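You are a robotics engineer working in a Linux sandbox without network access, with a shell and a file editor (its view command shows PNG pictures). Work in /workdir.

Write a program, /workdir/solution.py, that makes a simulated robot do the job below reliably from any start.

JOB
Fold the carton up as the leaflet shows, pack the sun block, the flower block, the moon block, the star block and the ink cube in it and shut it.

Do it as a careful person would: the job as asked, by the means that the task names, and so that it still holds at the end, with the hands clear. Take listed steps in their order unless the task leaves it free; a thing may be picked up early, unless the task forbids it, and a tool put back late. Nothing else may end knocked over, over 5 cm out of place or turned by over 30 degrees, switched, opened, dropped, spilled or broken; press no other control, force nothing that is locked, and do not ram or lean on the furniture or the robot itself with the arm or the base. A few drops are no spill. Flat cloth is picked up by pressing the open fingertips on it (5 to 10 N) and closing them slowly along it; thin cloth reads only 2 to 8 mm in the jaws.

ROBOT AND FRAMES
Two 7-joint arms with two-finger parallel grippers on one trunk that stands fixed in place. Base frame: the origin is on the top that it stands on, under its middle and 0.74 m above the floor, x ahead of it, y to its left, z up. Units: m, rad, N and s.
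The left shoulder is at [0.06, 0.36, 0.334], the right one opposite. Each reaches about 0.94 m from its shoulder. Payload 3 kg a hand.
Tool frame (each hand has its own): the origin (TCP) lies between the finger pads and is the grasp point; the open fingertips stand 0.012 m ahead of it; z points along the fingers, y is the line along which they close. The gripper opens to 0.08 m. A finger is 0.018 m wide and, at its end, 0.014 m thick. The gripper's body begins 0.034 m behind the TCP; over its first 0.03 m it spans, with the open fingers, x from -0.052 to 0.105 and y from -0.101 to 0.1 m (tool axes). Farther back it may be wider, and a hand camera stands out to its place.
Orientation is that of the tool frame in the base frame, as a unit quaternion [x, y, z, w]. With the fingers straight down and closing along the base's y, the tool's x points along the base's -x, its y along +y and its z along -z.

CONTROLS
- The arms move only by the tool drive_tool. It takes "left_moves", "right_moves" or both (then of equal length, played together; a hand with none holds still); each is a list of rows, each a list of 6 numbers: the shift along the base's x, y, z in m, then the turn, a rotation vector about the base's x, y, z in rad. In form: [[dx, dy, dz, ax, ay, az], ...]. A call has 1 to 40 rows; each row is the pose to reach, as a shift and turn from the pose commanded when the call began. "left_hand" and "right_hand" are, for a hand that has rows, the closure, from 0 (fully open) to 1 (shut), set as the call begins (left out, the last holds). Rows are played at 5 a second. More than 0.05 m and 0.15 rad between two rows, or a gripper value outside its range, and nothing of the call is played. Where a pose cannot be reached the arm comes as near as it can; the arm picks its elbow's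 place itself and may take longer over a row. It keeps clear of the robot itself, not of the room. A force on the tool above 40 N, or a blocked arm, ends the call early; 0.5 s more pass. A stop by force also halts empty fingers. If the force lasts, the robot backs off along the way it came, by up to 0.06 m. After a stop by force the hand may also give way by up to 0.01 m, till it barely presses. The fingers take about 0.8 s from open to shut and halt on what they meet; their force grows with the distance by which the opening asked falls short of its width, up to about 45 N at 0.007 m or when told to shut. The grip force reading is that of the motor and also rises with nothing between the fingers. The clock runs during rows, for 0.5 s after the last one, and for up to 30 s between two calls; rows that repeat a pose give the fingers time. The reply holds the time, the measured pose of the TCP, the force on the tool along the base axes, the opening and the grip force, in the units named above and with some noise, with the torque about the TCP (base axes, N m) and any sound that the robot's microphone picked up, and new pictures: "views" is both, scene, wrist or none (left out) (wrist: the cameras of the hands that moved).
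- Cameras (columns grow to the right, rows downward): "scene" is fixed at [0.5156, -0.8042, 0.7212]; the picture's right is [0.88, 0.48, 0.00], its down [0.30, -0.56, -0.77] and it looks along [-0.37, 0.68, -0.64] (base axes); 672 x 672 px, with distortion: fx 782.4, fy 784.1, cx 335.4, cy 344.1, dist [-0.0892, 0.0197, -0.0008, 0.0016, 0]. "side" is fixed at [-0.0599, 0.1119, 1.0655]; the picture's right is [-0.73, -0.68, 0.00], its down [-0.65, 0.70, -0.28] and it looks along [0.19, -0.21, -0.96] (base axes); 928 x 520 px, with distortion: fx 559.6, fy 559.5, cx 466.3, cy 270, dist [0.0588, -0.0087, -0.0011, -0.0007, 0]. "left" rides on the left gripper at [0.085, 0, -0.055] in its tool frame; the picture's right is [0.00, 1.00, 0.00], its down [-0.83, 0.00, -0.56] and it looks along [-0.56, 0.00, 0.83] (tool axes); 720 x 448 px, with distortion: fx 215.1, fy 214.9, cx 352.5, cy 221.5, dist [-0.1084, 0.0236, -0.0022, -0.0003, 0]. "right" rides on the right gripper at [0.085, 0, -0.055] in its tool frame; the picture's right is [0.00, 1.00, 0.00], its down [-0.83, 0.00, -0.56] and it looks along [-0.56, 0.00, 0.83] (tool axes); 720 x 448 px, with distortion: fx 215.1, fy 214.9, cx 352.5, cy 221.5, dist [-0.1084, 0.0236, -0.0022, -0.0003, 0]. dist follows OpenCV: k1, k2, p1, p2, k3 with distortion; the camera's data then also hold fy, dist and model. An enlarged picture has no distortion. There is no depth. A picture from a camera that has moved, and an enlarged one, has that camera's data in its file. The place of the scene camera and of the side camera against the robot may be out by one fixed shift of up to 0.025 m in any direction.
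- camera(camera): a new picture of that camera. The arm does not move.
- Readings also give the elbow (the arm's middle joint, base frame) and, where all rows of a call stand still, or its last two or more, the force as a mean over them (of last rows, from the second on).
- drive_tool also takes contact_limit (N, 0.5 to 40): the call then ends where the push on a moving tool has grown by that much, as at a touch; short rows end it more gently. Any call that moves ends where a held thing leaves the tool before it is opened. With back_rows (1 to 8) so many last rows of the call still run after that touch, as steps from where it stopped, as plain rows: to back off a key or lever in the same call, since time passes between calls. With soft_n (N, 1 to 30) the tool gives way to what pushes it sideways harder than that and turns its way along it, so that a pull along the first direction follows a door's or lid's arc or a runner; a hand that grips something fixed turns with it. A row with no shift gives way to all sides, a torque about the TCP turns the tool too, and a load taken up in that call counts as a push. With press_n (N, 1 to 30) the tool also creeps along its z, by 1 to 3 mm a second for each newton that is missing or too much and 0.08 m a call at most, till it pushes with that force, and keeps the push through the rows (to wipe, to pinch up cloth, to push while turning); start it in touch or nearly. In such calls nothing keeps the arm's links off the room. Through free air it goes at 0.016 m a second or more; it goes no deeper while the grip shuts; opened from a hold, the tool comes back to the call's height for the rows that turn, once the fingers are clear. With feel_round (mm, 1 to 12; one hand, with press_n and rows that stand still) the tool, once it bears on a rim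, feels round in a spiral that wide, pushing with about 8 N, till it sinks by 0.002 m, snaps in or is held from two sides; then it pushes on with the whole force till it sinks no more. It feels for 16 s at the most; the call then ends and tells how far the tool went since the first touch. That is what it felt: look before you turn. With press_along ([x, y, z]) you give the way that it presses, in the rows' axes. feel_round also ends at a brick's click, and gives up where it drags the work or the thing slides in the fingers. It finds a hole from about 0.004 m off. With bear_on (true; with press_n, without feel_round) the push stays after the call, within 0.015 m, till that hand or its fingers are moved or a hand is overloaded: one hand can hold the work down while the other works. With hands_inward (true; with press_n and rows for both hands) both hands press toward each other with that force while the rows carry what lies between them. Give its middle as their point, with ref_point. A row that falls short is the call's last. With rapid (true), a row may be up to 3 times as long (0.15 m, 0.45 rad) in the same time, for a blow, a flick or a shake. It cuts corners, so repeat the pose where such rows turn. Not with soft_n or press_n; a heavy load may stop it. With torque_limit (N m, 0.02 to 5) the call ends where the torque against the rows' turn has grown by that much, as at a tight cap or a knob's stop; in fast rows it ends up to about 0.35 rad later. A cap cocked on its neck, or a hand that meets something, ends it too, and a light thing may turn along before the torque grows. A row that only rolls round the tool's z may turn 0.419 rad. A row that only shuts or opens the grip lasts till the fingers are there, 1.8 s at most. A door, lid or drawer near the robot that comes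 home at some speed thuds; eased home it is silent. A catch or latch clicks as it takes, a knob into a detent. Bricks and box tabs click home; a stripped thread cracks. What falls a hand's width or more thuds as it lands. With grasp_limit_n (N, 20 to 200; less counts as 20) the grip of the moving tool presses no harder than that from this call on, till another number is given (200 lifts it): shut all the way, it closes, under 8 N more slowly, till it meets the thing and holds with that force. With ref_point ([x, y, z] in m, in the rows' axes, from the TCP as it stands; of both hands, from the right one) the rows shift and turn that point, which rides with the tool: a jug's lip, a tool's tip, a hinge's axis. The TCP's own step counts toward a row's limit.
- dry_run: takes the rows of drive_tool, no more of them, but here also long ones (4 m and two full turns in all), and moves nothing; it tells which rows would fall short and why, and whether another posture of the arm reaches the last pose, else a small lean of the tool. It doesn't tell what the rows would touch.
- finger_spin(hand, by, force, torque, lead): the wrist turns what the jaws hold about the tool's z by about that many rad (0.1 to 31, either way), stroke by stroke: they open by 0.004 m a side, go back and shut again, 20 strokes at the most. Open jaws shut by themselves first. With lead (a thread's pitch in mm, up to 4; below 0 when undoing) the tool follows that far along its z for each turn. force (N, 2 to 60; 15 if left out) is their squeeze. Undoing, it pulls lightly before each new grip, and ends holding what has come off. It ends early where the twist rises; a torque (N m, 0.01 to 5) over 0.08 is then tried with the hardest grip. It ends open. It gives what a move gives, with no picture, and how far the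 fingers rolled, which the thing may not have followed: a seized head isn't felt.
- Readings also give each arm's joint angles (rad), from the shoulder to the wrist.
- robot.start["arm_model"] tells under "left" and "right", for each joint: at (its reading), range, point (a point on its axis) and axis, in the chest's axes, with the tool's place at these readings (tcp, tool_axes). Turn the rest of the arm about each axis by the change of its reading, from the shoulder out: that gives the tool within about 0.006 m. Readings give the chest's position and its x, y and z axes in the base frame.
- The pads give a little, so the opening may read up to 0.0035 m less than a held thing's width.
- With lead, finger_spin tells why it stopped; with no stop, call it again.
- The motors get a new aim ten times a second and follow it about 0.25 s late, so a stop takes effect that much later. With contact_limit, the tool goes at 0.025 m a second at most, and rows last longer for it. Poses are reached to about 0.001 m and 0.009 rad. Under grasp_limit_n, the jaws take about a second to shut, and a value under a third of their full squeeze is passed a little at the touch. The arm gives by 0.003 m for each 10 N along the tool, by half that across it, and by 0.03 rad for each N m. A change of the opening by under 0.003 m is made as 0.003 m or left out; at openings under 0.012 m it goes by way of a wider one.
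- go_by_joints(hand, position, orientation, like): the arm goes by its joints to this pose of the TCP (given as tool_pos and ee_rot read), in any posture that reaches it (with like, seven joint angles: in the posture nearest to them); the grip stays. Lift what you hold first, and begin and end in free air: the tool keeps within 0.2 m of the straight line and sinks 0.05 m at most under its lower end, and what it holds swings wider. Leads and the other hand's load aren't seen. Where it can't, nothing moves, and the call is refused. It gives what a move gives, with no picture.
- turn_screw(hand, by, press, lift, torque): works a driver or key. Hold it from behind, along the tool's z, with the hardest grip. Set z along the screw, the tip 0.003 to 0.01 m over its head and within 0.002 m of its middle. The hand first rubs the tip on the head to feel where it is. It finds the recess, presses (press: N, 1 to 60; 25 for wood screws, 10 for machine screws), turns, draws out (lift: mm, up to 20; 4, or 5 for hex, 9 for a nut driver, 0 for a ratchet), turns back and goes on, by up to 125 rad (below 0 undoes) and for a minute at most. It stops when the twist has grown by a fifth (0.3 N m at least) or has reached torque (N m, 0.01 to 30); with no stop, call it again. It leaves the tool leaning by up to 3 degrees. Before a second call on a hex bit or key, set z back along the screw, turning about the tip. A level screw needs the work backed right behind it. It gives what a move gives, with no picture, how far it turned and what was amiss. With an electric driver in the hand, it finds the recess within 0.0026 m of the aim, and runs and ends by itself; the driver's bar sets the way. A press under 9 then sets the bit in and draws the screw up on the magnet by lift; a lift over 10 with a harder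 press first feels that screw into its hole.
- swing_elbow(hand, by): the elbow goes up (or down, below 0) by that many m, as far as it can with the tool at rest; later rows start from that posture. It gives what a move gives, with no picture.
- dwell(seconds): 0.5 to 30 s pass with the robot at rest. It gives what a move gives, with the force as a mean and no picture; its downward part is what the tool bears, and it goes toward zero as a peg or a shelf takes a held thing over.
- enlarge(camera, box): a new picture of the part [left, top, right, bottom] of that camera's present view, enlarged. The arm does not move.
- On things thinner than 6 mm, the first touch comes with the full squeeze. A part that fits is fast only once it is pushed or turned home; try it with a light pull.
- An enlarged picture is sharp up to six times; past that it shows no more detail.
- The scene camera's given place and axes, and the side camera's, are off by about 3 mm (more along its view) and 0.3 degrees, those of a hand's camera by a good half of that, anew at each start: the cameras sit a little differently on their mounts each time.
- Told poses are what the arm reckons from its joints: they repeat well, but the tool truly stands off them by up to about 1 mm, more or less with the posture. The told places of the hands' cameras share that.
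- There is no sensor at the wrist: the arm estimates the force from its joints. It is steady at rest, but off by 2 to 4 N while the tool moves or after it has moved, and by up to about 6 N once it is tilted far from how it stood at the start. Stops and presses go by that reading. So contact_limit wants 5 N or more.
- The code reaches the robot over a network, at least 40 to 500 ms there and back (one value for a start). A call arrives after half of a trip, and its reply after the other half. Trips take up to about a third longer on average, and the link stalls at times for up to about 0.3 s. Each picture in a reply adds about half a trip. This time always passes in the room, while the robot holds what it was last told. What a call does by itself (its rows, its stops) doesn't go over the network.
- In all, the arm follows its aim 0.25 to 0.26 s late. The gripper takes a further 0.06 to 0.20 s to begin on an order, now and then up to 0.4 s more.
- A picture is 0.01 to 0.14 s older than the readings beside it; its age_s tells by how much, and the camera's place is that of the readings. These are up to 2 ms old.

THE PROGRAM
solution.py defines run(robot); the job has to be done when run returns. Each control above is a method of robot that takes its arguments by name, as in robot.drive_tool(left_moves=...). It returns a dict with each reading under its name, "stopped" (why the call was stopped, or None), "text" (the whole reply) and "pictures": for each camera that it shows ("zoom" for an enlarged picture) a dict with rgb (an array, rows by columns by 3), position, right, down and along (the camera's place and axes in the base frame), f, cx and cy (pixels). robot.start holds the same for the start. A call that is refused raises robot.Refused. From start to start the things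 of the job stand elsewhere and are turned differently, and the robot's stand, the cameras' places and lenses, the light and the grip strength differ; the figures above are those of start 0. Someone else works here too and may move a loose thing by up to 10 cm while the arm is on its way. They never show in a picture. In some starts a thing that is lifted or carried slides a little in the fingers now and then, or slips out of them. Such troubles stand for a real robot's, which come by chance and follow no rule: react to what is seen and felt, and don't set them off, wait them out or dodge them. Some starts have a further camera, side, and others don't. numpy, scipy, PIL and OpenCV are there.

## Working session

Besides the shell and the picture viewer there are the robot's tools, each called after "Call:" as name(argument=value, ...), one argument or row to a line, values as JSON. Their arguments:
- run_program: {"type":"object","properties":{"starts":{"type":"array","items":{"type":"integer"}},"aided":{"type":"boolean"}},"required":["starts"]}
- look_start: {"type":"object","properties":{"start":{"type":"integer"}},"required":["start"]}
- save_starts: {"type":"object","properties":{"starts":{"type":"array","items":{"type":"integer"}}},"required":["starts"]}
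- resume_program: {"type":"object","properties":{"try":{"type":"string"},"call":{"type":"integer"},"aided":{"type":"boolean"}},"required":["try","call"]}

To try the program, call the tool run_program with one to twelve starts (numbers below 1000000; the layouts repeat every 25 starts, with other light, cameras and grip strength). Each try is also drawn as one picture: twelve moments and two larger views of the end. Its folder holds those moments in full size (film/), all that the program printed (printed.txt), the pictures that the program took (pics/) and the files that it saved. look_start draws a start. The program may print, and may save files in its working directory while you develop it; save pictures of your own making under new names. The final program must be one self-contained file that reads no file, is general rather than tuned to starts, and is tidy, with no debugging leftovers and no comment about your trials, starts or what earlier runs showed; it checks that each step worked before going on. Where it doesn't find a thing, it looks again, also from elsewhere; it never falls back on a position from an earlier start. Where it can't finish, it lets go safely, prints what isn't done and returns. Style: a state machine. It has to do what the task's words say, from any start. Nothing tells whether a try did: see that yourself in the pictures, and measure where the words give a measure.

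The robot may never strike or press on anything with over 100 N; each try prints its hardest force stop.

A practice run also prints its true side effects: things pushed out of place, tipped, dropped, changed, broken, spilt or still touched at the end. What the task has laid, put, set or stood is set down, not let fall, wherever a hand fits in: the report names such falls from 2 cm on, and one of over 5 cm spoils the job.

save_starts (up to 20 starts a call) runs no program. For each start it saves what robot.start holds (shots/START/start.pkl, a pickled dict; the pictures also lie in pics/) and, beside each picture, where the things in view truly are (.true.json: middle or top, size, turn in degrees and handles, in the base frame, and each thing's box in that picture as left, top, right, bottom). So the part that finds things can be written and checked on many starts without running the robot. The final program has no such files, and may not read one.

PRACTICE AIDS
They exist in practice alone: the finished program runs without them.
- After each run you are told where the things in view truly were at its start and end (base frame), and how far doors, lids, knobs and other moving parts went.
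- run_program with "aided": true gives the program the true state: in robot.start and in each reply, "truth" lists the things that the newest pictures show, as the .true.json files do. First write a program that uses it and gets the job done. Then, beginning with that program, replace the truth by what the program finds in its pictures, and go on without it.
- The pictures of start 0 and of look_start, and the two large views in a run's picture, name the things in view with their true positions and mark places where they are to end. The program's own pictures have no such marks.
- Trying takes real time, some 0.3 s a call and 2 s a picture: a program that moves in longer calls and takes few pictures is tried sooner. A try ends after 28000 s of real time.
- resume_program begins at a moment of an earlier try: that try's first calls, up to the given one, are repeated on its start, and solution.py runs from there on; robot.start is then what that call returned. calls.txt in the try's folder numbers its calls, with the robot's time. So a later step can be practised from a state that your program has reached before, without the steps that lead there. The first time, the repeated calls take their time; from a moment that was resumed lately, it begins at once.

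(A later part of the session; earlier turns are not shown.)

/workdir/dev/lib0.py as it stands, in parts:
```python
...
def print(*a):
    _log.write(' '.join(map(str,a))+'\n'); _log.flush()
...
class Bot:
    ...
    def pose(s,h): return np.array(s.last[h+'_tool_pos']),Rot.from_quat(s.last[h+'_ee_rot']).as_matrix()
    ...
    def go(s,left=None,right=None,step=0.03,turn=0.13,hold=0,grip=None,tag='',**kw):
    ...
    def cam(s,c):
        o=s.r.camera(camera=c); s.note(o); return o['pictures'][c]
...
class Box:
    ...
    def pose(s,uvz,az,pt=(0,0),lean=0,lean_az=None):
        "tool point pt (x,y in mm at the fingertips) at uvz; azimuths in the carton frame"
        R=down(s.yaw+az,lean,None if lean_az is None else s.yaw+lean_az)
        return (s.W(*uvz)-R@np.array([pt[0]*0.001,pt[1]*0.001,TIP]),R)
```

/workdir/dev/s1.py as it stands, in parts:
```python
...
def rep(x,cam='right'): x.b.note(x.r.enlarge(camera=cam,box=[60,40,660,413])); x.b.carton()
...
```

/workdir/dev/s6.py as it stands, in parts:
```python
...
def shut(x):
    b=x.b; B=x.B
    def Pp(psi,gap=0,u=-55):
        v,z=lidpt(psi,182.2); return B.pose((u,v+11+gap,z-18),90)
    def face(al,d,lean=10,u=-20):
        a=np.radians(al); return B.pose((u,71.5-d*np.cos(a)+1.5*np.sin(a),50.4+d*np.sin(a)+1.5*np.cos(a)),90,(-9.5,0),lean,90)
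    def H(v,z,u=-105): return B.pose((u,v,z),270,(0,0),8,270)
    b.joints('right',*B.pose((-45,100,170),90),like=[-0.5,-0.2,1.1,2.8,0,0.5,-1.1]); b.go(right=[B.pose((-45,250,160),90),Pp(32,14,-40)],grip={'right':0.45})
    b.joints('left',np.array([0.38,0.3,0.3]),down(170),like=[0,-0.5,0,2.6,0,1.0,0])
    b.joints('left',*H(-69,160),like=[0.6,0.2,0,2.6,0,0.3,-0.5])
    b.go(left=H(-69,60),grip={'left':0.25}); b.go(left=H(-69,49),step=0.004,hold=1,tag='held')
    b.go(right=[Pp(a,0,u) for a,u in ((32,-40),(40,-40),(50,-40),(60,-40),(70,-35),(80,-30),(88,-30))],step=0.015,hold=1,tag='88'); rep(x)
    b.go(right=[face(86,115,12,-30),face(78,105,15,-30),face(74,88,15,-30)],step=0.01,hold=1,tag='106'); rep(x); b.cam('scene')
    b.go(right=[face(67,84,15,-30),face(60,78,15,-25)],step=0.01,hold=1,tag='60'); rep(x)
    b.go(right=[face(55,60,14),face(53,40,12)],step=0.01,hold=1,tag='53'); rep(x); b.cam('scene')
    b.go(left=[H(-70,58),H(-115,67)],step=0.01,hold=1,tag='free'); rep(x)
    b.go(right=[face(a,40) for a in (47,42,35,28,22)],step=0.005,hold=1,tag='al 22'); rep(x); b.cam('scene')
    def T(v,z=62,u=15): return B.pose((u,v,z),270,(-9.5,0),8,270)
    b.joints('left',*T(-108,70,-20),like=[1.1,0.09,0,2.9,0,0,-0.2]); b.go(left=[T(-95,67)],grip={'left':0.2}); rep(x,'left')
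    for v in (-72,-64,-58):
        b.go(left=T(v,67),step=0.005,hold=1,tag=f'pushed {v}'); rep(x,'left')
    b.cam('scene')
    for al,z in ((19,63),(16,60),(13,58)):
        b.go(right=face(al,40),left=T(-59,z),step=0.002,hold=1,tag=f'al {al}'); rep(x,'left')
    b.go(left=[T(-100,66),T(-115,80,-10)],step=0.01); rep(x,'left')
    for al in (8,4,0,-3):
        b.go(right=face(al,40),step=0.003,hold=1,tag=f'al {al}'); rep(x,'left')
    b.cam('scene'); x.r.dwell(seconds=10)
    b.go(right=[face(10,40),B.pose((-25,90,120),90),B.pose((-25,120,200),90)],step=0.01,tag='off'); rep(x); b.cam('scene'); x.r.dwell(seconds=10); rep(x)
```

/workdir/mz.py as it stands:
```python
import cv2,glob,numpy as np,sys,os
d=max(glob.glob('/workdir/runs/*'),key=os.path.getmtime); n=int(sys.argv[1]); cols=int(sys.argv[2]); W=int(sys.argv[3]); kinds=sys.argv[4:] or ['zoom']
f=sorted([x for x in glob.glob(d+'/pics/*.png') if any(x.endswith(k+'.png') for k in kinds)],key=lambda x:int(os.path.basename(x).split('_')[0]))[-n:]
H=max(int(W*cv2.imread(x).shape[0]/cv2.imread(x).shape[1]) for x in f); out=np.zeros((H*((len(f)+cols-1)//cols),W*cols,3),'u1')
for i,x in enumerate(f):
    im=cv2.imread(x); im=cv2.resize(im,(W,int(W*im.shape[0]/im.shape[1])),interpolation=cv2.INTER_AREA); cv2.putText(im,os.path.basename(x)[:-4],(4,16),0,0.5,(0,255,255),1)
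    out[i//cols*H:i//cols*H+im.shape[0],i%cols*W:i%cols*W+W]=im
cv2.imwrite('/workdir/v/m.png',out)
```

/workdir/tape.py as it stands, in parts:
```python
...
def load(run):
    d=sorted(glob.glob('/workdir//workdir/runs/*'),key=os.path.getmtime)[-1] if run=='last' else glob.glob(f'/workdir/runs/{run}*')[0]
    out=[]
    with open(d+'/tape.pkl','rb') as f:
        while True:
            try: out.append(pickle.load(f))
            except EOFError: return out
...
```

Call:
resume_program(
  try="052_start20",
  call=267,
  aided=true,
)

```text
start 20: the program ran to its end; ended at 602 s after 54 calls; force stops 0; side effects: order tray was pushed out of place; picture: runs/055_start20/film.png
truly, at the start (base frame, m): carton middle [0.244, -0.093, 0.002], turned -165.0 degrees; sun block middle [0.041, 0.163, 0.014], turned -95.0 degrees; carton inside top [0.245, -0.095, 0.003], turned -165.0 degrees; flower block middle [0.102, 0.158, 0.014], turned -95.0 degrees; moon block middle [0.223, 0.149, 0.014], turned -95.0 degrees; star block middle [0.284, 0.144, 0.014], turned -95.0 degrees; ink cube middle [0.162, 0.153, 0.014], turned -95.0 degrees; box folding leaflet middle [0.515, -0.046, 0.133], turned -88.0 degrees; yellow t-shirt middle [0.481, 0.35, 0.036], its own corners (two of the hem, then the upper outer ends) [[0.402, 0.345, 0.005], [0.474, 0.353, 0.005], [0.53, 0.251, 0.005], [0.426, 0.426, 0.005]], the middle of its top edge [0.565, 0.327, 0.009], 20% lying open; blue basket middle [0.478, 0.34, 0.04], turned -90.0 degrees; carton left side middle [0.347, -0.066, 0.002], turned to -0.0 degrees (shut 90.0, open 0.0); carton left front ear middle [0.322, 0.028, 0.002], turned to -0.0 degrees (shut 90.0, open 0.0); carton left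 back ear middle [0.371, -0.159, 0.002], turned to 0.0 degrees (shut 90.0, open 0.0); order tray middle [0.162, 0.153, 0.005], turned -5.0 degrees
truly, at the end (base frame, m): carton middle [0.245, 0.06, 0.002], turned -162.0 degrees; flower block middle [0.099, 0.211, 0.014], turned -89.0 degrees; moon block middle [0.273, 0.062, 0.013], turned -72.0 degrees; carton inner wall middle [0.225, 0.121, 0.027], turned to 95.0 degrees (shut 90.0, open 0.0); carton lid flap middle [0.294, -0.088, 0.17], turned to 67.8 degrees (shut 90.0, open 0.0); carton left side middle [0.323, 0.086, 0.026], turned to 89.7 degrees (shut 90.0, open 0.0); carton left back ear middle [0.319, 0.011, 0.026], turned to 86.4 degrees (shut 90.0, open 0.0); carton back wall middle [0.273, -0.024, 0.019], turned to 46.1 degrees (shut 90.0, open 0.0); carton right back ear middle [0.215, -0.022, 0.027], turned to 89.7 degrees (shut 90.0, open 0.0); carton lid middle [0.288, -0.07, 0.096], turned to 15.7 degrees (shut 90.0, open 0.0); carton right lid wing middle [0.211, -0.08, 0.107], turned to 91.4 degrees (shut 90.0, open 0.0); order tray middle [0.16, 0.212, 0.005], turned 1.0 degrees; box folding leaflet middle [0.515, -0.046, 0.133], turned -88.0 degrees; blue basket middle [0.48, 0.352, 0.04], turned -91.0 degrees; yellow t-shirt middle [0.483, 0.362, 0.036], its own corners (two of the hem, then the upper outer ends) [[0.404, 0.36, 0.005], [0.476, 0.366, 0.005], [0.53, 0.263, 0.005], [0.43, 0.441, 0.005]], the middle of its top edge [0.567, 0.337, 0.009], 21% lying open
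truly, parts that move: carton left side turns from 90 (shut) to 0 (open) degrees: -0 at the start, -0 to 89.8 on the way, 89.7 at the end; carton left front ear turns from 90 (shut) to 0 (open) degrees: -0 at the start, -0 to 89.6 on the way, 89.6 at the end; carton left back ear turns from 90 (shut) to 0 (open) degrees: 0 at the start, 0 to 90 on the way, 86.4 at the end; carton right side turns from 90 (shut) to 0 (open) degrees: 88.9 at the start, 88.9 to 88.9 on the way, 88.9 at the end; carton wall top turns from 90 (shut) to 0 (open) degrees: 84 at the start, 84 to 84.1 on the way, 84.1 at the end; carton right back ear turns from 90 (shut) to 0 (open) degrees: 88.9 at the start, 88.9 to 90.1 on the way, 89.7 at the end; carton inner wall turns from 90 (shut) to 0 (open) degrees: 95.1 at the start, 95 to 95.1 on the way, 95 at the end; carton back wall turns from 90 (shut) to 0 (open) degrees: 32.4 at the start, 32 to 90.5 on the way, 46.1 at the end
```

```bash
cd /workdir; ./lw 120 | cut -c1-170 | head -20; python3 mz.py 26 6 260 zoom scene
```

```text
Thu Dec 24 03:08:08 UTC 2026
/workdir/runs/055_start20

=== live from here
 carton [0.281, -0.047, 0.002] -165.0 0 {'bw': 32.4, }
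[held] #273 t=539.7 l p=363 50 65 e=0.2 -0.3 2.8 F=-2 0 5 op=60
[88] #274 t=543.9 r p=332 -124 179 e=-0.4 -0.4 -0.1 F=1 -0 1 op=44
 carton [0.28, -0.046, 0.002] -166.0 0 {'rlw': 91.5, 'l': 7.8, 'llw': 94.6, 'lf': 68.7}
[106] #276 t=546.2 r p=325 -96 146 e=0.1 0.0 0.7 F=1 -0 2 op=44
 carton [0.28, -0.046, 0.002] -165.0 0 {'rlw': 91.5, 'l': 15.4, 'llw': 94.5, 'lf': 68.5}
[60] #279 t=548.2 r p=317 -84 129 e=0.5 -0.2 0.4 F=1 -1 2 op=44
 carton [0.28, -0.046, 0.002] -166.0 0 {'bw': 90.5, 'rlw': 91.5, 'l': 29.2, 'llw': 94.5, 'lf': 68.4}
[53] #281 t=550.1 r p=315 -98 95 e=0.2 0.3 1.1 F=1 -1 4 op=44
 carton [0.28, -0.046, 0.002] -166.0 0 {'bw': 90.5, 'rlw': 91.5, 'l': 35.3, 'llw': 94.5, 'lf': 67.9}
[free] #284 t=552.5 l p=352 95 80 e=0.3 0.1 0.1 F=0 -2 -2 op=60
 carton [0.28, -0.045, 0.002] -166.0 0 {'bw': 90.5, 'rlw': 91.5, 'l': 34.9, 'llw': 94.5, 'lf': 67.9}
[al 22] #286 t=554.5 r p=311 -85 78 e=-0.2 -0.4 0.4 F=1 -1 1 op=44
 carton [0.252, 0.039, 0.002] -162.0 0 {'bw': 68.6, 'rlw': 91.5, 'l': 20.3, 'llw': 94.5, 'lf': 67.8}
 carton [0.25, 0.047, 0.002] -162.0 0 {'bw': 65.9, 'l': 19.5, 'llw': 94.5}
[pushed -72] #292 t=559.4 l p=244 32 78 e=0.3 0.3 -0.5 F=-0 -0 -0 op=64
```

View /workdir/v/m.png

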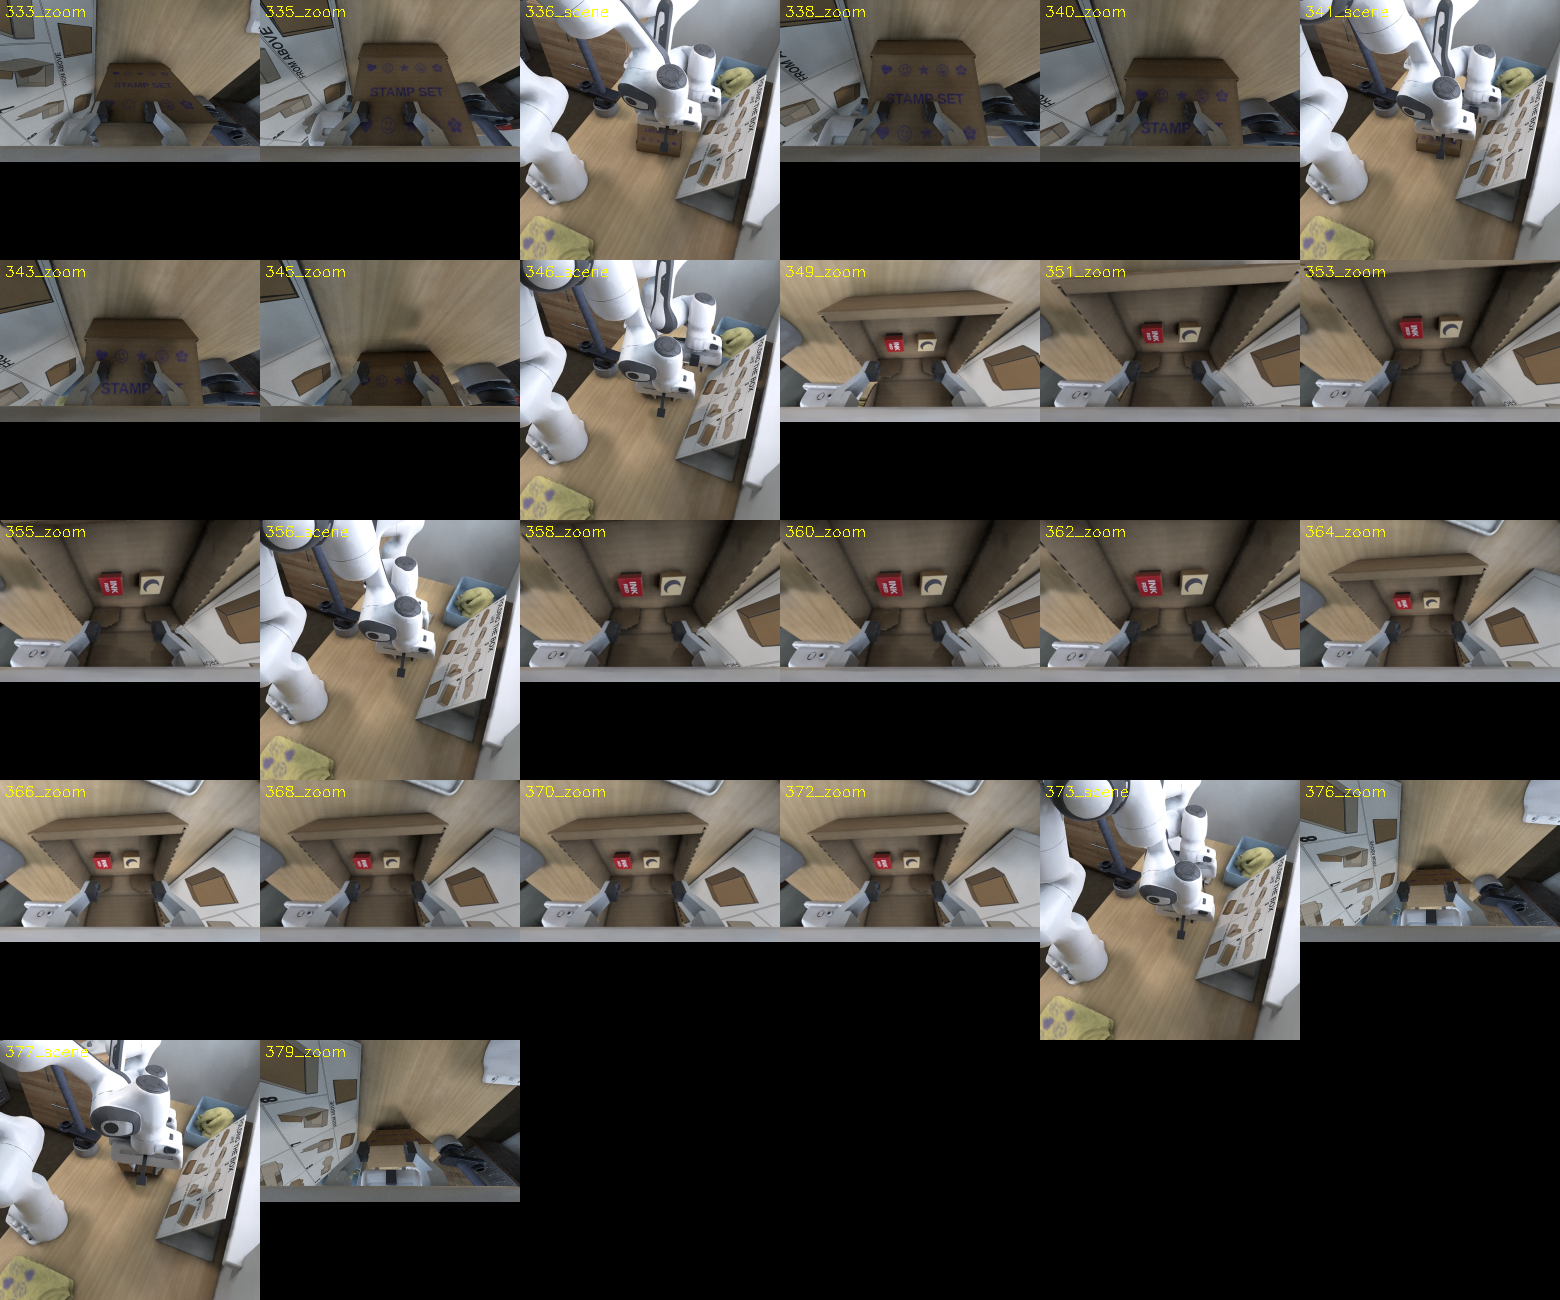

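```bash
cd /workdir; python3 - <<'E'
s=open('/workdir/dev/s6.py').read()
s=s.replace("def H(v,z,u=-105): return B.pose((u,v,z),270,(0,0),8,270)","def H(v,z,u=-105): return B.pose((u,v,z),270,(-9.5,0),14,270)")
s=s.replace("*H(-69,160)","*H(-60,160)")
s=s.replace("b.go(left=H(-69,60),grip={'left':0.25}); b.go(left=H(-69,49),step=0.004,hold=1,tag='held')","b.go(left=H(-82,62),grip={'left':0}); b.go(left=[H(-82,22),H(-74.5,22)],step=0.01,hold=1,tag='held')")
s=s.replace("""    b.go(left=[H(-70,58),H(-115,67)],step=0.01,hold=1,tag='free'); rep(x)
    b.go(right=[face(a,40) for a in (47,42,35,28,22)],step=0.005,hold=1,tag='al 22'); rep(x); b.cam('scene')
""","""    b.go(right=[face(a,40) for a in (47,42,35,30)],step=0.005,hold=1,tag='al 30'); rep(x); b.cam('scene')
    b.go(left=[H(-92,24),H(-108,67)],step=0.01,hold=1,tag='free'); rep(x)
    b.go(right=[face(a,40) for a in (25,20)],step=0.005,hold=1,tag='al 20'); rep(x); b.cam('scene')
""")
s=s.replace("for al,z in ((19,63),(16,60),(13,58))","for al,z in ((17,63),(14,60),(11,58))")
open('/workdir/dev/s6.py','w').write(s)
E
./fk e22 052 267
```

```text
273  l=[359,66,32] q=[0.6,0.4,0.3,2.5,1.5,-0.0,-1.9] | l leaf 17@4/6
274  r=[332,-123,179] q=[-0.1,-0.4,0.9,2.8,0.5,0.7,-1.5] | arms 21L5R8@16/18
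276  r=[325,-96,146] q=[0.1,-0.2,0.7,2.8,0.9,0.5,-1.8] | arms 17L5R8@3/7
279  r=[316,-83,129] q=[0.1,-0.1,0.8,2.8,0.9,0.4,-1.8] | arms 15L5R8@1/5
287  l=[350,98,77] q=[0.6,0.2,0.2,2.7,1.2,0.1,-1.6] | l leaf 20@0/8

end
```

```bash
cd /workdir; sed -i 's/(-9.5,0),14,270)/(-9.5,0),12,270)/; s/like=\[0.6,0.2,0,2.6,0,0.3,-0.5\]/like=[0.1,0.2,0.5,2.6,0,0.3,-0.5]/' dev/s6.py; ./fk e22 052 267 -v | sed -n '5,9p'; ./fk e22 052 267
```

```text
272  l=[357,73,73] q=[0.3,0.2,0.5,2.8,0.4,0.0,-0.9] | 
273  l=[359,66,33] q=[0.4,0.4,0.4,2.7,0.4,-0.1,-0.9] | l leaf 17@4/6
274  r=[332,-123,179] q=[-0.1,-0.4,0.9,2.8,0.5,0.7,-1.5] | 
276  r=[325,-96,146] q=[0.1,-0.2,0.7,2.8,0.9,0.5,-1.8] | 
279  r=[316,-83,129] q=[0.1,-0.1,0.8,2.8,0.9,0.4,-1.8] | 
273  l=[359,66,33] q=[0.4,0.4,0.4,2.7,0.4,-0.1,-0.9] | l leaf 17@4/6
287  l=[350,98,78] q=[0.1,0.2,0.7,2.8,0.4,-0.0,-1.0] | l leaf 20@0/8

end
```

Call:
resume_program(
  try="052_start20",
  call=267,
  aided=true,
)

```text
start 20: the program ran to its end; ended at 604 s after 57 calls; force stops 0; side effects: order tray was pushed out of place; picture: runs/056_start20/film.png
truly, at the start (base frame, m): carton middle [0.244, -0.093, 0.002], turned -165.0 degrees; sun block middle [0.041, 0.163, 0.014], turned -95.0 degrees; carton inside top [0.245, -0.095, 0.003], turned -165.0 degrees; flower block middle [0.102, 0.158, 0.014], turned -95.0 degrees; moon block middle [0.223, 0.149, 0.014], turned -95.0 degrees; star block middle [0.284, 0.144, 0.014], turned -95.0 degrees; ink cube middle [0.162, 0.153, 0.014], turned -95.0 degrees; box folding leaflet middle [0.515, -0.046, 0.133], turned -88.0 degrees; yellow t-shirt middle [0.481, 0.35, 0.036], its own corners (two of the hem, then the upper outer ends) [[0.402,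 0.345, 0.005], [0.474, 0.353, 0.005], [0.53, 0.251, 0.005], [0.426, 0.426, 0.005]], the middle of its top edge [0.565, 0.327, 0.009], 20% lying open; blue basket middle [0.478, 0.34, 0.04], turned -90.0 degrees; carton left side middle [0.347, -0.066, 0.002], turned to -0.0 degrees (shut 90.0, open 0.0); carton left front ear middle [0.322, 0.028, 0.002], turned to -0.0 degrees (shut 90.0, open 0.0); carton left back ear middle [0.371, -0.159, 0.002], turned to 0.0 degrees (shut 90.0, open 0.0); order tray middle [0.162, 0.153, 0.005], turned -5.0 degrees
truly, at the end (base frame, m): carton middle [0.272, -0.041, 0.002], turned -166.0 degrees; flower block middle [0.099, 0.211, 0.014], turned -89.0 degrees; moon block middle [0.3, -0.04, 0.013], turned -77.0 degrees; star block middle [0.282, 0.213, 0.014], turned -89.0 degrees; carton wall top middle [0.256, 0.026, 0.051], turned to 84.0 degrees (shut 90.0, open 0.0); carton inner wall middle [0.257, 0.022, 0.027], turned to 95.1 degrees (shut 90.0, open 0.0); carton lid flap middle [0.258, 0.018, 0.024], turned to 84.8 degrees (shut 90.0, open 0.0); carton lid middle [0.274, -0.047, 0.048], turned to 95.0 degrees (shut 90.0, open 0.0); carton left side middle [0.352, -0.021, 0.026], turned to 89.7 degrees (shut 90.0, open 0.0); carton left lid wing middle [0.347, -0.028, 0.029], turned to 94.5 degrees (shut 90.0, open 0.0); carton right lid wing middle [0.199, -0.063, 0.029], turned to 91.4 degrees (shut 90.0, open 0.0); carton right side middle [0.193, -0.06, 0.026], turned to 89.7 degrees (shut 90.0, open 0.0); order tray middle [0.16, 0.212, 0.005], turned 1.0 degrees; carton left back ear middle [0.341, -0.094, 0.026], turned to 89.4 degrees (shut 90.0, open 0.0); carton back wall middle [0.289, -0.111, 0.026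], turned to 87.6 degrees (shut 90.0, open 0.0); carton right back ear middle [0.236, -0.12, 0.026], turned to 89.5 degrees (shut 90.0, open 0.0)
truly, parts that move: carton left side turns from 90 (shut) to 0 (open) degrees: -0 at the start, -0 to 89.8 on the way, 89.7 at the end; carton left front ear turns from 90 (shut) to 0 (open) degrees: -0 at the start, -0 to 89.6 on the way, 89.6 at the end; carton left back ear turns from 90 (shut) to 0 (open) degrees: 0 at the start, 0 to 90 on the way, 89.4 at the end; carton right side turns from 90 (shut) to 0 (open) degrees: 88.9 at the start, 88.9 to 89.7 on the way, 89.7 at the end; carton wall top turns from 90 (shut) to 0 (open) degrees: 84 at the start, 84 to 84 on the way, 84 at the end; carton right back ear turns from 90 (shut) to 0 (open) degrees: 88.9 at the start, 88.9 to 90.1 on the way, 89.5 at the end; carton inner wall turns from 90 (shut) to 0 (open) degrees: 95.1 at the start, 95.1 to 95.1 on the way, 95.1 at the end; carton back wall turns from 90 (shut) to 0 (open) degrees: 32.4 at the start, 32 to 90.5 on the way, 87.6 at the end
```

```bash
cd /workdir; ./lw 120 | cut -c1-170; python3 mz.py 28 6 260 zoom scene
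```

```text
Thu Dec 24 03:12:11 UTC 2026
/workdir/runs/056_start20

=== live from here
 carton [0.281, -0.047, 0.002] -165.0 0 {'bw': 32.4, }
[held] #273 t=540.0 l p=359 66 33 e=0.2 0.3 0.5 F=-0 -2 -1 op=80
[88] #274 t=544.3 r p=331 -123 179 e=-0.7 -0.2 0.3 F=-0 -1 1 op=44
 carton [0.274, -0.041, 0.002] -167.0 0 {'rlw': 91.5, 'l': 7.7, 'llw': 94.6, 'lf': 68.6}
[106] #276 t=546.5 r p=325 -97 146 e=0.4 -0.4 0.4 F=0 -1 2 op=44
 carton [0.274, -0.041, 0.002] -167.0 0 {'rlw': 91.5, 'l': 12.3, 'llw': 94.5, 'lf': 68.6}
[60] #279 t=548.8 r p=317 -83 129 e=0.5 0.0 0.5 F=0 1 2 op=44
 carton [0.274, -0.042, 0.002] -167.0 0 {'bw': 90.5, 'rlw': 91.5, 'l': 26.3, 'llw': 94.5, 'lf': 68.5}
[53] #281 t=550.7 r p=316 -98 95 e=0.7 0.2 1.2 F=0 -1 4 op=44
 carton [0.273, -0.041, 0.002] -167.0 0 {'bw': 90.5, 'l': 29.8, 'llw': 94.5, 'lf': 68.4}
[al 30] #284 t=552.7 r p=313 -88 84 e=0.5 -0.2 1.4 F=2 0 4 op=44
 carton [0.273, -0.041, 0.002] -167.0 0 {'bw': 90.5, 'rlw': 91.5, 'l': 52.8, 'llw': 94.5}
[free] #287 t=555.4 l p=351 98 78 e=0.4 0.4 0.3 F=-1 -1 -2 op=80
 carton [0.273, -0.041, 0.002] -167.0 0 {'bw': 90.5, 'rlw': 91.5, 'l': 53.3, 'llw': 94.5, 'lf': 68.4}
[al 20] #289 t=556.9 r p=312 -84 78 e=0.7 0.0 1.5 F=-0 -0 4 op=44
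 carton [0.273, -0.041, 0.002] -167.0 0 {'bw': 90.5, 'rlw': 91.5, 'l': 63.8, 'llw': 94.5, 'lf': 68.4}
 carton [0.273, -0.041, 0.002] -167.0 0 {'bw': 90.5, 'l': 64.6, 'llw': 94.5, 'lf': 68.4}
[pushed -72] #295 t=561.9 l p=244 32 79 e=-0.5 0.3 -0.1 F=-1 -1 -3 op=64
 carton [0.273, -0.041, 0.002] -167.0 0 {'bw': 90.5, 'l': 61.4, 'llw': 94.5, 'lf': 87.5}
[pushed -64] #297 t=563.4 l p=246 24 78 e=-0.1 0.1 -0.7 F=-2 2 -4 op=64
 carton [0.273, -0.041, 0.002] -167.0 0 {'bw': 90.5, 'l': 60.1, 'llw': 94.5, 'lf': 99.5}
[pushed -58] #299 t=564.8 l p=248 19 78 e=0.0 0.9 -0.6 F=-2 0 -3 op=64
 carton [0.274, -0.041, 0.002] -167.0 0 {'bw': 90.5, 'l': 59.2, 'llw': 94.5, 'lf': 107.3}
[al 17] #302 t=566.6 l p=248 20 74 e=0.3 0.6 -0.4 F=-0 -1 -3 op=64 r p=313 -84 79 e=1.8 -0.7 4.6 F=0 -3 15 op=44
 carton [0.274, -0.04, 0.002] -167.0 0 {'bw': 90.5, 'l': 60.9, 'llw': 94.5, 'lf': 107.2}
[al 14] #304 t=568.1 l p=248 20 71 e=0.4 1.0 -0.3 F=-1 0 -3 op=64 r p=313 -83 78 e=1.8 -0.1 4.8 F=2 -1 14 op=44
 carton [0.274, -0.04, 0.002] -167.0 0 {'bw': 90.5, 'l': 64.4, 'llw': 94.5, 'lf': 110.3}
[al 11] #306 t=569.6 l p=248 19 69 e=0.4 0.3 -0.4 F=-1 -0 -2 op=64 r p=312 -82 73 e=1.4 -0.0 2.6 F=1 -0 12 op=44
 carton [0.273, -0.041, 0.002] -166.0 0 {'bw': 89.5, 'l': 72.4, 'llw': 94.5, 'lf': 112.8}
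 carton [0.273, -0.041, 0.002] -166.0 0 {'bw': 88.8, 'l': 76.4, 'llw': 94.5, 'lf': 96.0}
[al 8] #310 t=573.4 r p=310 -82 70 e=-0.1 0.2 1.0 F=2 -0 6 op=44
 carton [0.272, -0.041, 0.002] -166.0 0 {'bw': 88.7, 'l': 79.7, 'llw': 94.5, 'lf': 95.4}
[al 4] #312 t=574.6 r p=310 -82 67 e=-0.0 -0.4 1.4 F=0 0 7 op=44
 carton [0.272, -0.041, 0.002] -167.0 0 {'bw': 87.9, 'l': 87.0, 'llw': 94.5, 'lf': 91.5}
[al 0] #314 t=575.9 r p=310 -82 66 e=-0.1 -0.1 2.3 F=0 1 9 op=44
 carton [0.272, -0.041, 0.002] -167.0 0 {'bw': 88.4, 'l': 92.5, 'llw': 94.5, 'lf': 87.4}
[al -3] #316 t=577.2 r p=310 -82 65 e=0.0 -0.0 3.5 F=-1 1 13 op=44
 carton [0.272, -0.041, 0.001] -167.0 0 {'bw': 88.2, 'l': 94.6, 'llw': 94.5, 'lf': 85.2}
[off] #320 t=592.4 r p=334 -155 213 e=-0.7 -0.3 0.2 F=-0 -1 0 op=44
 carton [0.272, -0.041, 0.002] -166.0 0 {'rlw': 91.4, 'l': 95.0, 'llw': 94.5, 'lf': 84.8}
 carton [0.272, -0.041, 0.002] -166.0 0 {'rlw': 91.4, 'l': 95.0, 'llw': 94.5, 'lf': 84.8}
```

View /workdir/v/m.png

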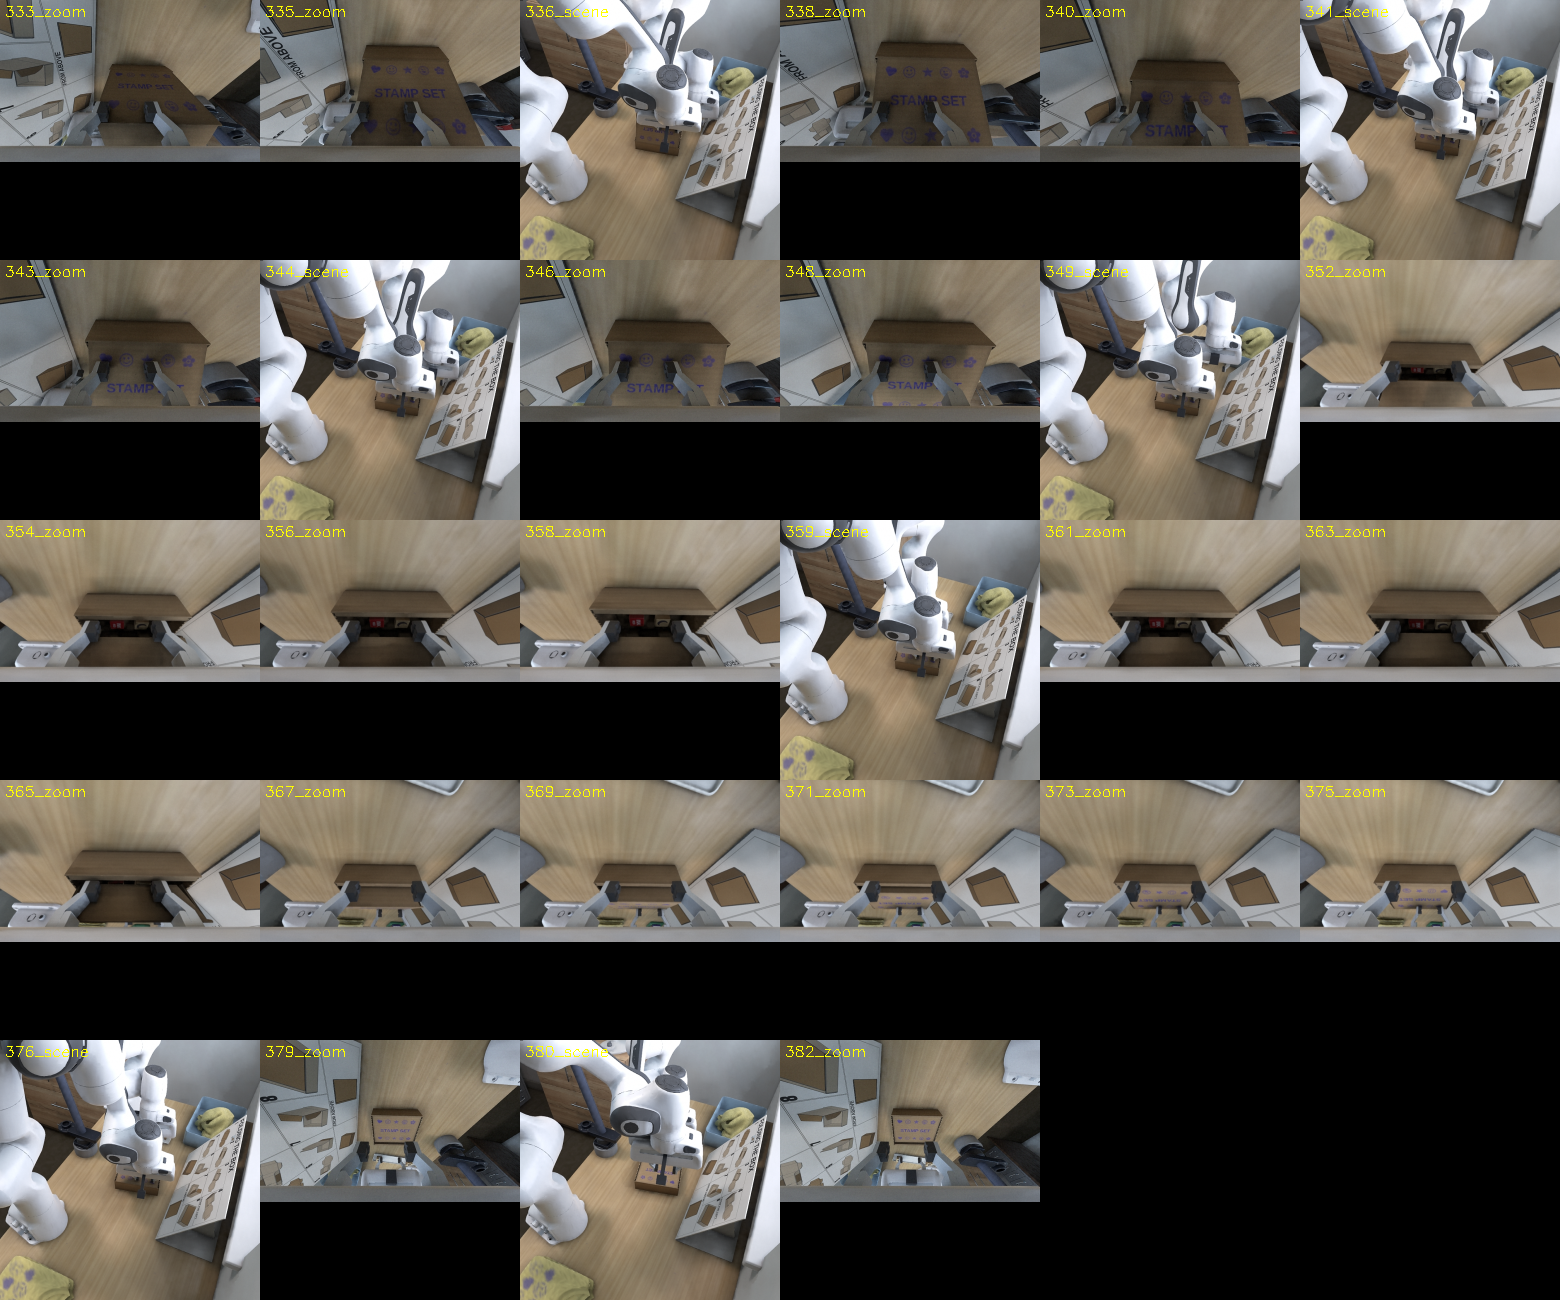

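```bash
cd /workdir; cat truths.py top.py; ls shots shots/3 shots/3/pics; python3 - <<'E'
import json,glob,pickle,numpy as np
for s in range(25):
    T={}
    for f in glob.glob(f'shots/{s}/pics/*.true.json'):
        d=json.load(open(f))
        for t in (d if isinstance(d,list) else d['things']): T[t['name']]=t
    o=pickle.load(open(f'shots/{s}/start.pkl','rb'))
    g=lambda n:(f"{T[n]['centre'][0]*1000:.0f},{T[n]['centre'][1]*1000:.0f},{T[n].get('yaw',0):.0f}" if n in T else '-')
    oth=[f"{n}:{g(n)}" for n in T if not any(k in n for k in ('carton','block','ink cube','order tray','leaflet'))]
    print(s,'C',g('carton'),'T',g('order tray'),'L',g('box folding leaflet'),'|',' '.join(oth),'| l',np.round(o['left_tool_pos'],2).tolist(),'r',np.round(o['right_tool_pos'],2).tolist(),'side' in o['pictures'])
E
```

```text
import json,glob,pickle,sys
for s in sorted(int(x.split('/')[1]) for x in glob.glob('shots/*')):
    T={}
    for f in glob.glob(f'shots/{s}/pics/*.true.json'):
        for t in json.load(open(f))['things']: T[t['name']]=t
    d=pickle.load(open(f'shots/{s}/start.pkl','rb'))
    print(s, list(d['pictures']), d['left_tool_pos'], d['right_tool_pos'])
    for n in ['carton','carton inside','sun block','star block','box folding leaflet','blue basket']:
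        if n in T: t=T[n]; print('   ',n,t.get('centre',t.get('top')),t['size'],t['yaw'])
    print('    ',[n for n in T if n not in ['carton','carton inside','sun block','star block','box folding leaflet','blue basket']])
import sys,pickle,numpy as np,cv2
sys.path.insert(0,'dev')
from kin import project
def top(c,z=0,x=(-0.3,0.9),y=(-0.75,0.6),res=0.0025):
    X,Y=np.meshgrid(np.arange(x[0],x[1],res),np.arange(y[1],y[0],-res))
    P=np.stack([X,Y,X*0+z],-1); u,v,d=project(c,P)
    D=P-np.array(c['position']); bad=(d<0.01)|(np.hypot(D@np.array(c['right']),D@np.array(c['down']))>2.2*d); u[bad]=-9
    im=cv2.remap(c['rgb'][...,::-1].copy(),u.astype('f4'),v.astype('f4'),1); im=(255*(im/255.)**0.75).astype('u1')
    for a in np.arange(np.ceil(x[0]*10),x[1]*10): i=int((a/10-x[0])/res); im[::4,i]=(0,255,255); cv2.putText(im,f'{a:.0f}',(i,12),0,0.4,(0,255,255))
    for a in np.arange(np.ceil(y[0]*10),y[1]*10): i=int((y[1]-a/10)/res)-1; im[i,::4]=(0,255,255); cv2.putText(im,f'{a:.0f}',(0,i),0,0.4,(0,255,255))
    return im
if __name__=='__main__':
    ims=[]
    for a in sys.argv[1:]:
        s,cam=a.split(':'); d=pickle.load(open(f'shots/{s}/start.pkl','rb')); im=top(d['pictures'][cam]); cv2.putText(im,a,(20,40),0,0.7,(0,0,255),2); ims.append(im)
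    while len(ims)%4: ims.append(ims[0]*0)
    cv2.imwrite('v/m.png',np.vstack([np.hstack(ims[i:i+4]) for i in range(0,len(ims),4)]))
shots:
0
1
10
11
12
13
14
15
16
17
18
19
2
20
21
22
23
24
25
26
3
4
5
50
6
7
8
9

shots/3:
pics
start.pkl

shots/3/pics:
000_left.json
000_left.png
000_left.true.json
000_right.json
000_right.png
000_right.true.json
000_scene.json
000_scene.png
000_scene.true.json
000_side.json
000_side.png
000_side.true.json
0 C 136,-174,165 T - L 461,-238,-96 | yellow t-shirt:481,299,0 blue basket:478,290,-90 | l [0.56, 0.35, 0.29] r [0.63, -0.15, 0.3] True
1 C 144,151,-4 T - L - | desk fan vanes:650,-733,0 desk fan speed dial:650,-705,0 desk fan:650,-775,180 | l [0.56, 0.05, 0.34] r [0.44, -0.51, 0.34] True
2 C 129,-153,-179 T - L 473,-155,-84 | yellow t-shirt:481,299,0 blue basket:478,290,-90 | l [0.55, 0.39, 0.24] r [0.58, -0.08, 0.28] True
3 C 146,-139,166 T - L 452,-194,-101 | yellow t-shirt:481,299,0 blue basket:478,290,-90 | l [0.59, 0.31, 0.32] r [0.61, -0.12, 0.29] True
4 C 123,-158,151 T - L 423,-196,-90 | yellow t-shirt:481,300,0 blue basket:478,290,-90 | l [0.55, 0.29, 0.32] r [0.55, -0.22, 0.31] True
5 C 183,-108,-146 T - L 510,-51,-89 | yellow t-shirt:481,349,0 blue basket:478,340,-90 | l [0.48, 0.4, 0.34] r [0.53, -0.04, 0.33] True
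6 C 137,-119,174 T - L 421,-248,-88 | yellow t-shirt:481,299,0 blue basket:478,290,-90 | l [0.62, 0.29, 0.34] r [0.65, -0.2, 0.25] True
7 C 107,-188,162 T - L 401,-256,-91 | yellow t-shirt:481,300,0 blue basket:478,290,-90 | l [0.52, 0.43, 0.23] r [0.59, -0.18, 0.33] True
8 C 130,-146,172 T - L 400,-226,-95 | yellow t-shirt:481,349,0 blue basket:478,340,-90 | l [0.49, 0.39, 0.29] r [0.64, -0.17, 0.24] True
9 C 191,-113,148 T - L 497,-111,-99 | yellow t-shirt:481,350,0 blue basket:478,340,-90 | l [0.51, 0.44, 0.3] r [0.63, -0.04, 0.34] True
10 C 162,-109,-173 T - L 496,-122,-83 | yellow t-shirt:481,349,0 blue basket:478,340,-90 | l [0.44, 0.36, 0.33] r [0.61, -0.09, 0.29] True
11 C 138,-196,-176 T - L 445,-177,-81 | yellow t-shirt:481,299,0 blue basket:478,290,-90 | l [0.53, 0.29, 0.28] r [0.59, -0.17, 0.28] True
12 C 190,-155,172 T - L 500,-56,-84 | yellow t-shirt:481,350,0 blue basket:478,340,-90 | l [0.49, 0.35, 0.32] r [0.68, -0.04, 0.24] True
13 C 116,-143,170 T - L 414,-175,-91 | yellow t-shirt:481,299,0 blue basket:478,290,-90 | l [0.51, 0.43, 0.27] r [0.62, -0.07, 0.27] True
14 C 207,-119,167 T - L 519,-86,-91 | yellow t-shirt:481,349,0 blue basket:478,340,-90 | l [0.53, 0.41, 0.25] r [0.6, -0.13, 0.29] True
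15 C 161,-119,-171 T - L 524,-63,-91 | yellow t-shirt:481,350,0 blue basket:478,340,-90 | l [0.5, 0.4, 0.34] r [0.6, 0.01, 0.23] True
16 C 134,-138,-179 T - L 423,-174,-96 | yellow t-shirt:481,349,0 blue basket:478,340,-90 | l [0.44, 0.47, 0.34] r [0.49, 0.01, 0.29] True
17 C 150,-178,169 T - L 453,-193,-78 | yellow t-shirt:481,299,0 blue basket:478,290,-90 | l [0.53, 0.17, 0.3] r [0.51, -0.26, 0.33] True
18 C 158,-137,147 T - L 419,-222,-96 | yellow t-shirt:481,350,0 blue basket:478,340,-90 | l [0.56, 0.42, 0.3] r [0.6, -0.05, 0.28] True
19 C 179,-134,173 T - L 514,-87,-89 | yellow t-shirt:481,349,0 blue basket:478,340,-90 | l [0.52, 0.43, 0.33] r [0.56, -0.04, 0.32] True
20 C 244,-93,-165 T 162,153,-5 L 515,-46,-88 | yellow t-shirt:481,350,0 blue basket:478,340,-90 | l [0.37, 0.41, 0.3] r [0.62, 0.04, 0.28] True
21 C 152,-149,166 T - L 432,-184,-102 | yellow t-shirt:481,350,0 blue basket:478,340,-90 | l [0.48, 0.3, 0.31] r [0.68, -0.14, 0.25] True
22 C 179,-177,-152 T - L 482,-206,-79 | yellow t-shirt:481,299,0 blue basket:478,290,-90 fabric ink pad:506,-622,-84 | l [0.62, 0.25, 0.24] r [0.61, -0.28, 0.28] True
23 C 167,-91,160 T - L 462,-50,-87 | yellow t-shirt:481,349,0 blue basket:478,340,-90 | l [0.5, 0.46, 0.33] r [0.4, -0.07, 0.23] True
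24 C 169,130,15 T - L - | desk fan vanes:650,-733,0 desk fan speed dial:650,-705,0 | l [0.58, 0.02, 0.24] r [0.45, -0.37, 0.3] True
```

```bash
cd /workdir; python3 top.py 7:side 4:side 18:side 22:side 11:side 5:side 1:side 24:side; python3 - <<'E'
import json,glob
for s in range(25):
    T={}
    for f in glob.glob(f'/workdir/shots/{s}/pics/*.true.json'):
        for t in json.load(open(f))['things']: T[t['name']]=t
    print(s,[(n[:3],[round(v*1000) for v in T[n]['centre'][:2]]) for n in ('sun block','flower block','ink cube','moon block','star block') if n in T],[T[n]['yaw'] for n in T if 'block' in n][:2])
E
```

```text
0 [('sun', [53, 96]), ('flo', [114, 101]), ('ink', [175, 106]), ('moo', [236, 111]), ('sta', [296, 116])] [-85.0, -85.0]
1 [('sun', [251, -142]), ('flo', [190, -140]), ('ink', [129, -137]), ('moo', [68, -134]), ('sta', [7, -132])] [88.0, 88.0]
2 [('sun', [42, 113]), ('flo', [103, 115]), ('ink', [164, 118]), ('moo', [225, 120]), ('sta', [286, 122])] [-88.0, -88.0]
3 [('sun', [27, 115]), ('flo', [88, 113]), ('ink', [149, 112]), ('moo', [210, 110]), ('sta', [271, 108])] [-92.0, -92.0]
4 [('sun', [71, 113]), ('flo', [132, 112]), ('ink', [193, 110]), ('moo', [254, 109]), ('sta', [315, 107])] [-91.0, -91.0]
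5 [('sun', [22, 133]), ('flo', [82, 138]), ('ink', [143, 144]), ('moo', [204, 150]), ('sta', [265, 156])] [-85.0, -85.0]
6 [('sun', [69, 113]), ('flo', [130, 109]), ('ink', [191, 104]), ('moo', [251, 100]), ('sta', [312, 95])] [-94.0, -94.0]
7 [('sun', [35, 104]), ('flo', [96, 109]), ('ink', [157, 114]), ('moo', [218, 119]), ('sta', [278, 125])] [-85.0, -85.0]
8 [('sun', [43, 131]), ('flo', [104, 134]), ('ink', [165, 138]), ('moo', [226, 142]), ('sta', [287, 145])] [-87.0, -87.0]
9 [('sun', [41, 165]), ('flo', [102, 157]), ('ink', [162, 149]), ('moo', [223, 141]), ('sta', [283, 134])] [-97.0, -97.0]
10 [('sun', [59, 130]), ('flo', [120, 133]), ('ink', [181, 136]), ('moo', [242, 140]), ('sta', [303, 143])] [-87.0, -87.0]
11 [('sun', [25, 113]), ('flo', [86, 113]), ('ink', [147, 113]), ('moo', [208, 113]), ('sta', [269, 113])] [-90.0, -90.0]
12 [('sun', [49, 151]), ('flo', [110, 145]), ('ink', [171, 139]), ('moo', [231, 134]), ('sta', [292, 128])] [-95.0, -95.0]
13 [('sun', [62, 93]), ('flo', [122, 99]), ('ink', [183, 105]), ('moo', [244, 110]), ('sta', [304, 116])] [-85.0, -85.0]
14 [('sun', [71, 150]), ('flo', [131, 138]), ('ink', [191, 127]), ('moo', [251, 115]), ('sta', [311, 103])] [-101.0, -101.0]
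15 [('sun', [32, 123]), ('flo', [93, 127]), ('ink', [154, 130]), ('moo', [215, 134]), ('sta', [276, 138])] [-87.0, -87.0]
16 [('sun', [21, 169]), ('flo', [80, 154]), ('ink', [139, 140]), ('moo', [199, 125]), ('sta', [258, 110])] [-104.0, -104.0]
17 [('sun', [7, 101]), ('flo', [68, 103]), ('ink', [129, 104]), ('moo', [190, 106]), ('sta', [251, 107])] [-88.0, -88.0]
18 [('sun', [33, 158]), ('flo', [94, 152]), ('ink', [154, 145]), ('moo', [215, 139]), ('sta', [276, 132])] [-96.0, -96.0]
19 [('sun', [48, 152]), ('flo', [109, 149]), ('ink', [170, 147]), ('moo', [231, 145]), ('sta', [292, 143])] [-92.0, -92.0]
20 [('sun', [41, 163]), ('flo', [102, 158]), ('ink', [162, 153]), ('moo', [223, 149]), ('sta', [284, 144])] [-95.0, -95.0]
21 [('sun', [23, 110]), ('flo', [84, 119]), ('ink', [144, 128]), ('moo', [205, 137]), ('sta', [265, 145])] [-82.0, -82.0]
22 [('sun', [42, 123]), ('flo', [102, 117]), ('ink', [163, 111]), ('moo', [224, 105]), ('sta', [284, 99])] [-96.0, -96.0]
23 [('sun', [45, 144]), ('flo', [106, 142]), ('ink', [167, 141]), ('moo', [228, 140]), ('sta', [289, 138])] [-91.0, -91.0]
24 [('sun', [240, -138]), ('flo', [179, -144]), ('ink', [119, -150]), ('moo', [58, -155]), ('sta', [-3, -161])] [96.0, 96.0]
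```

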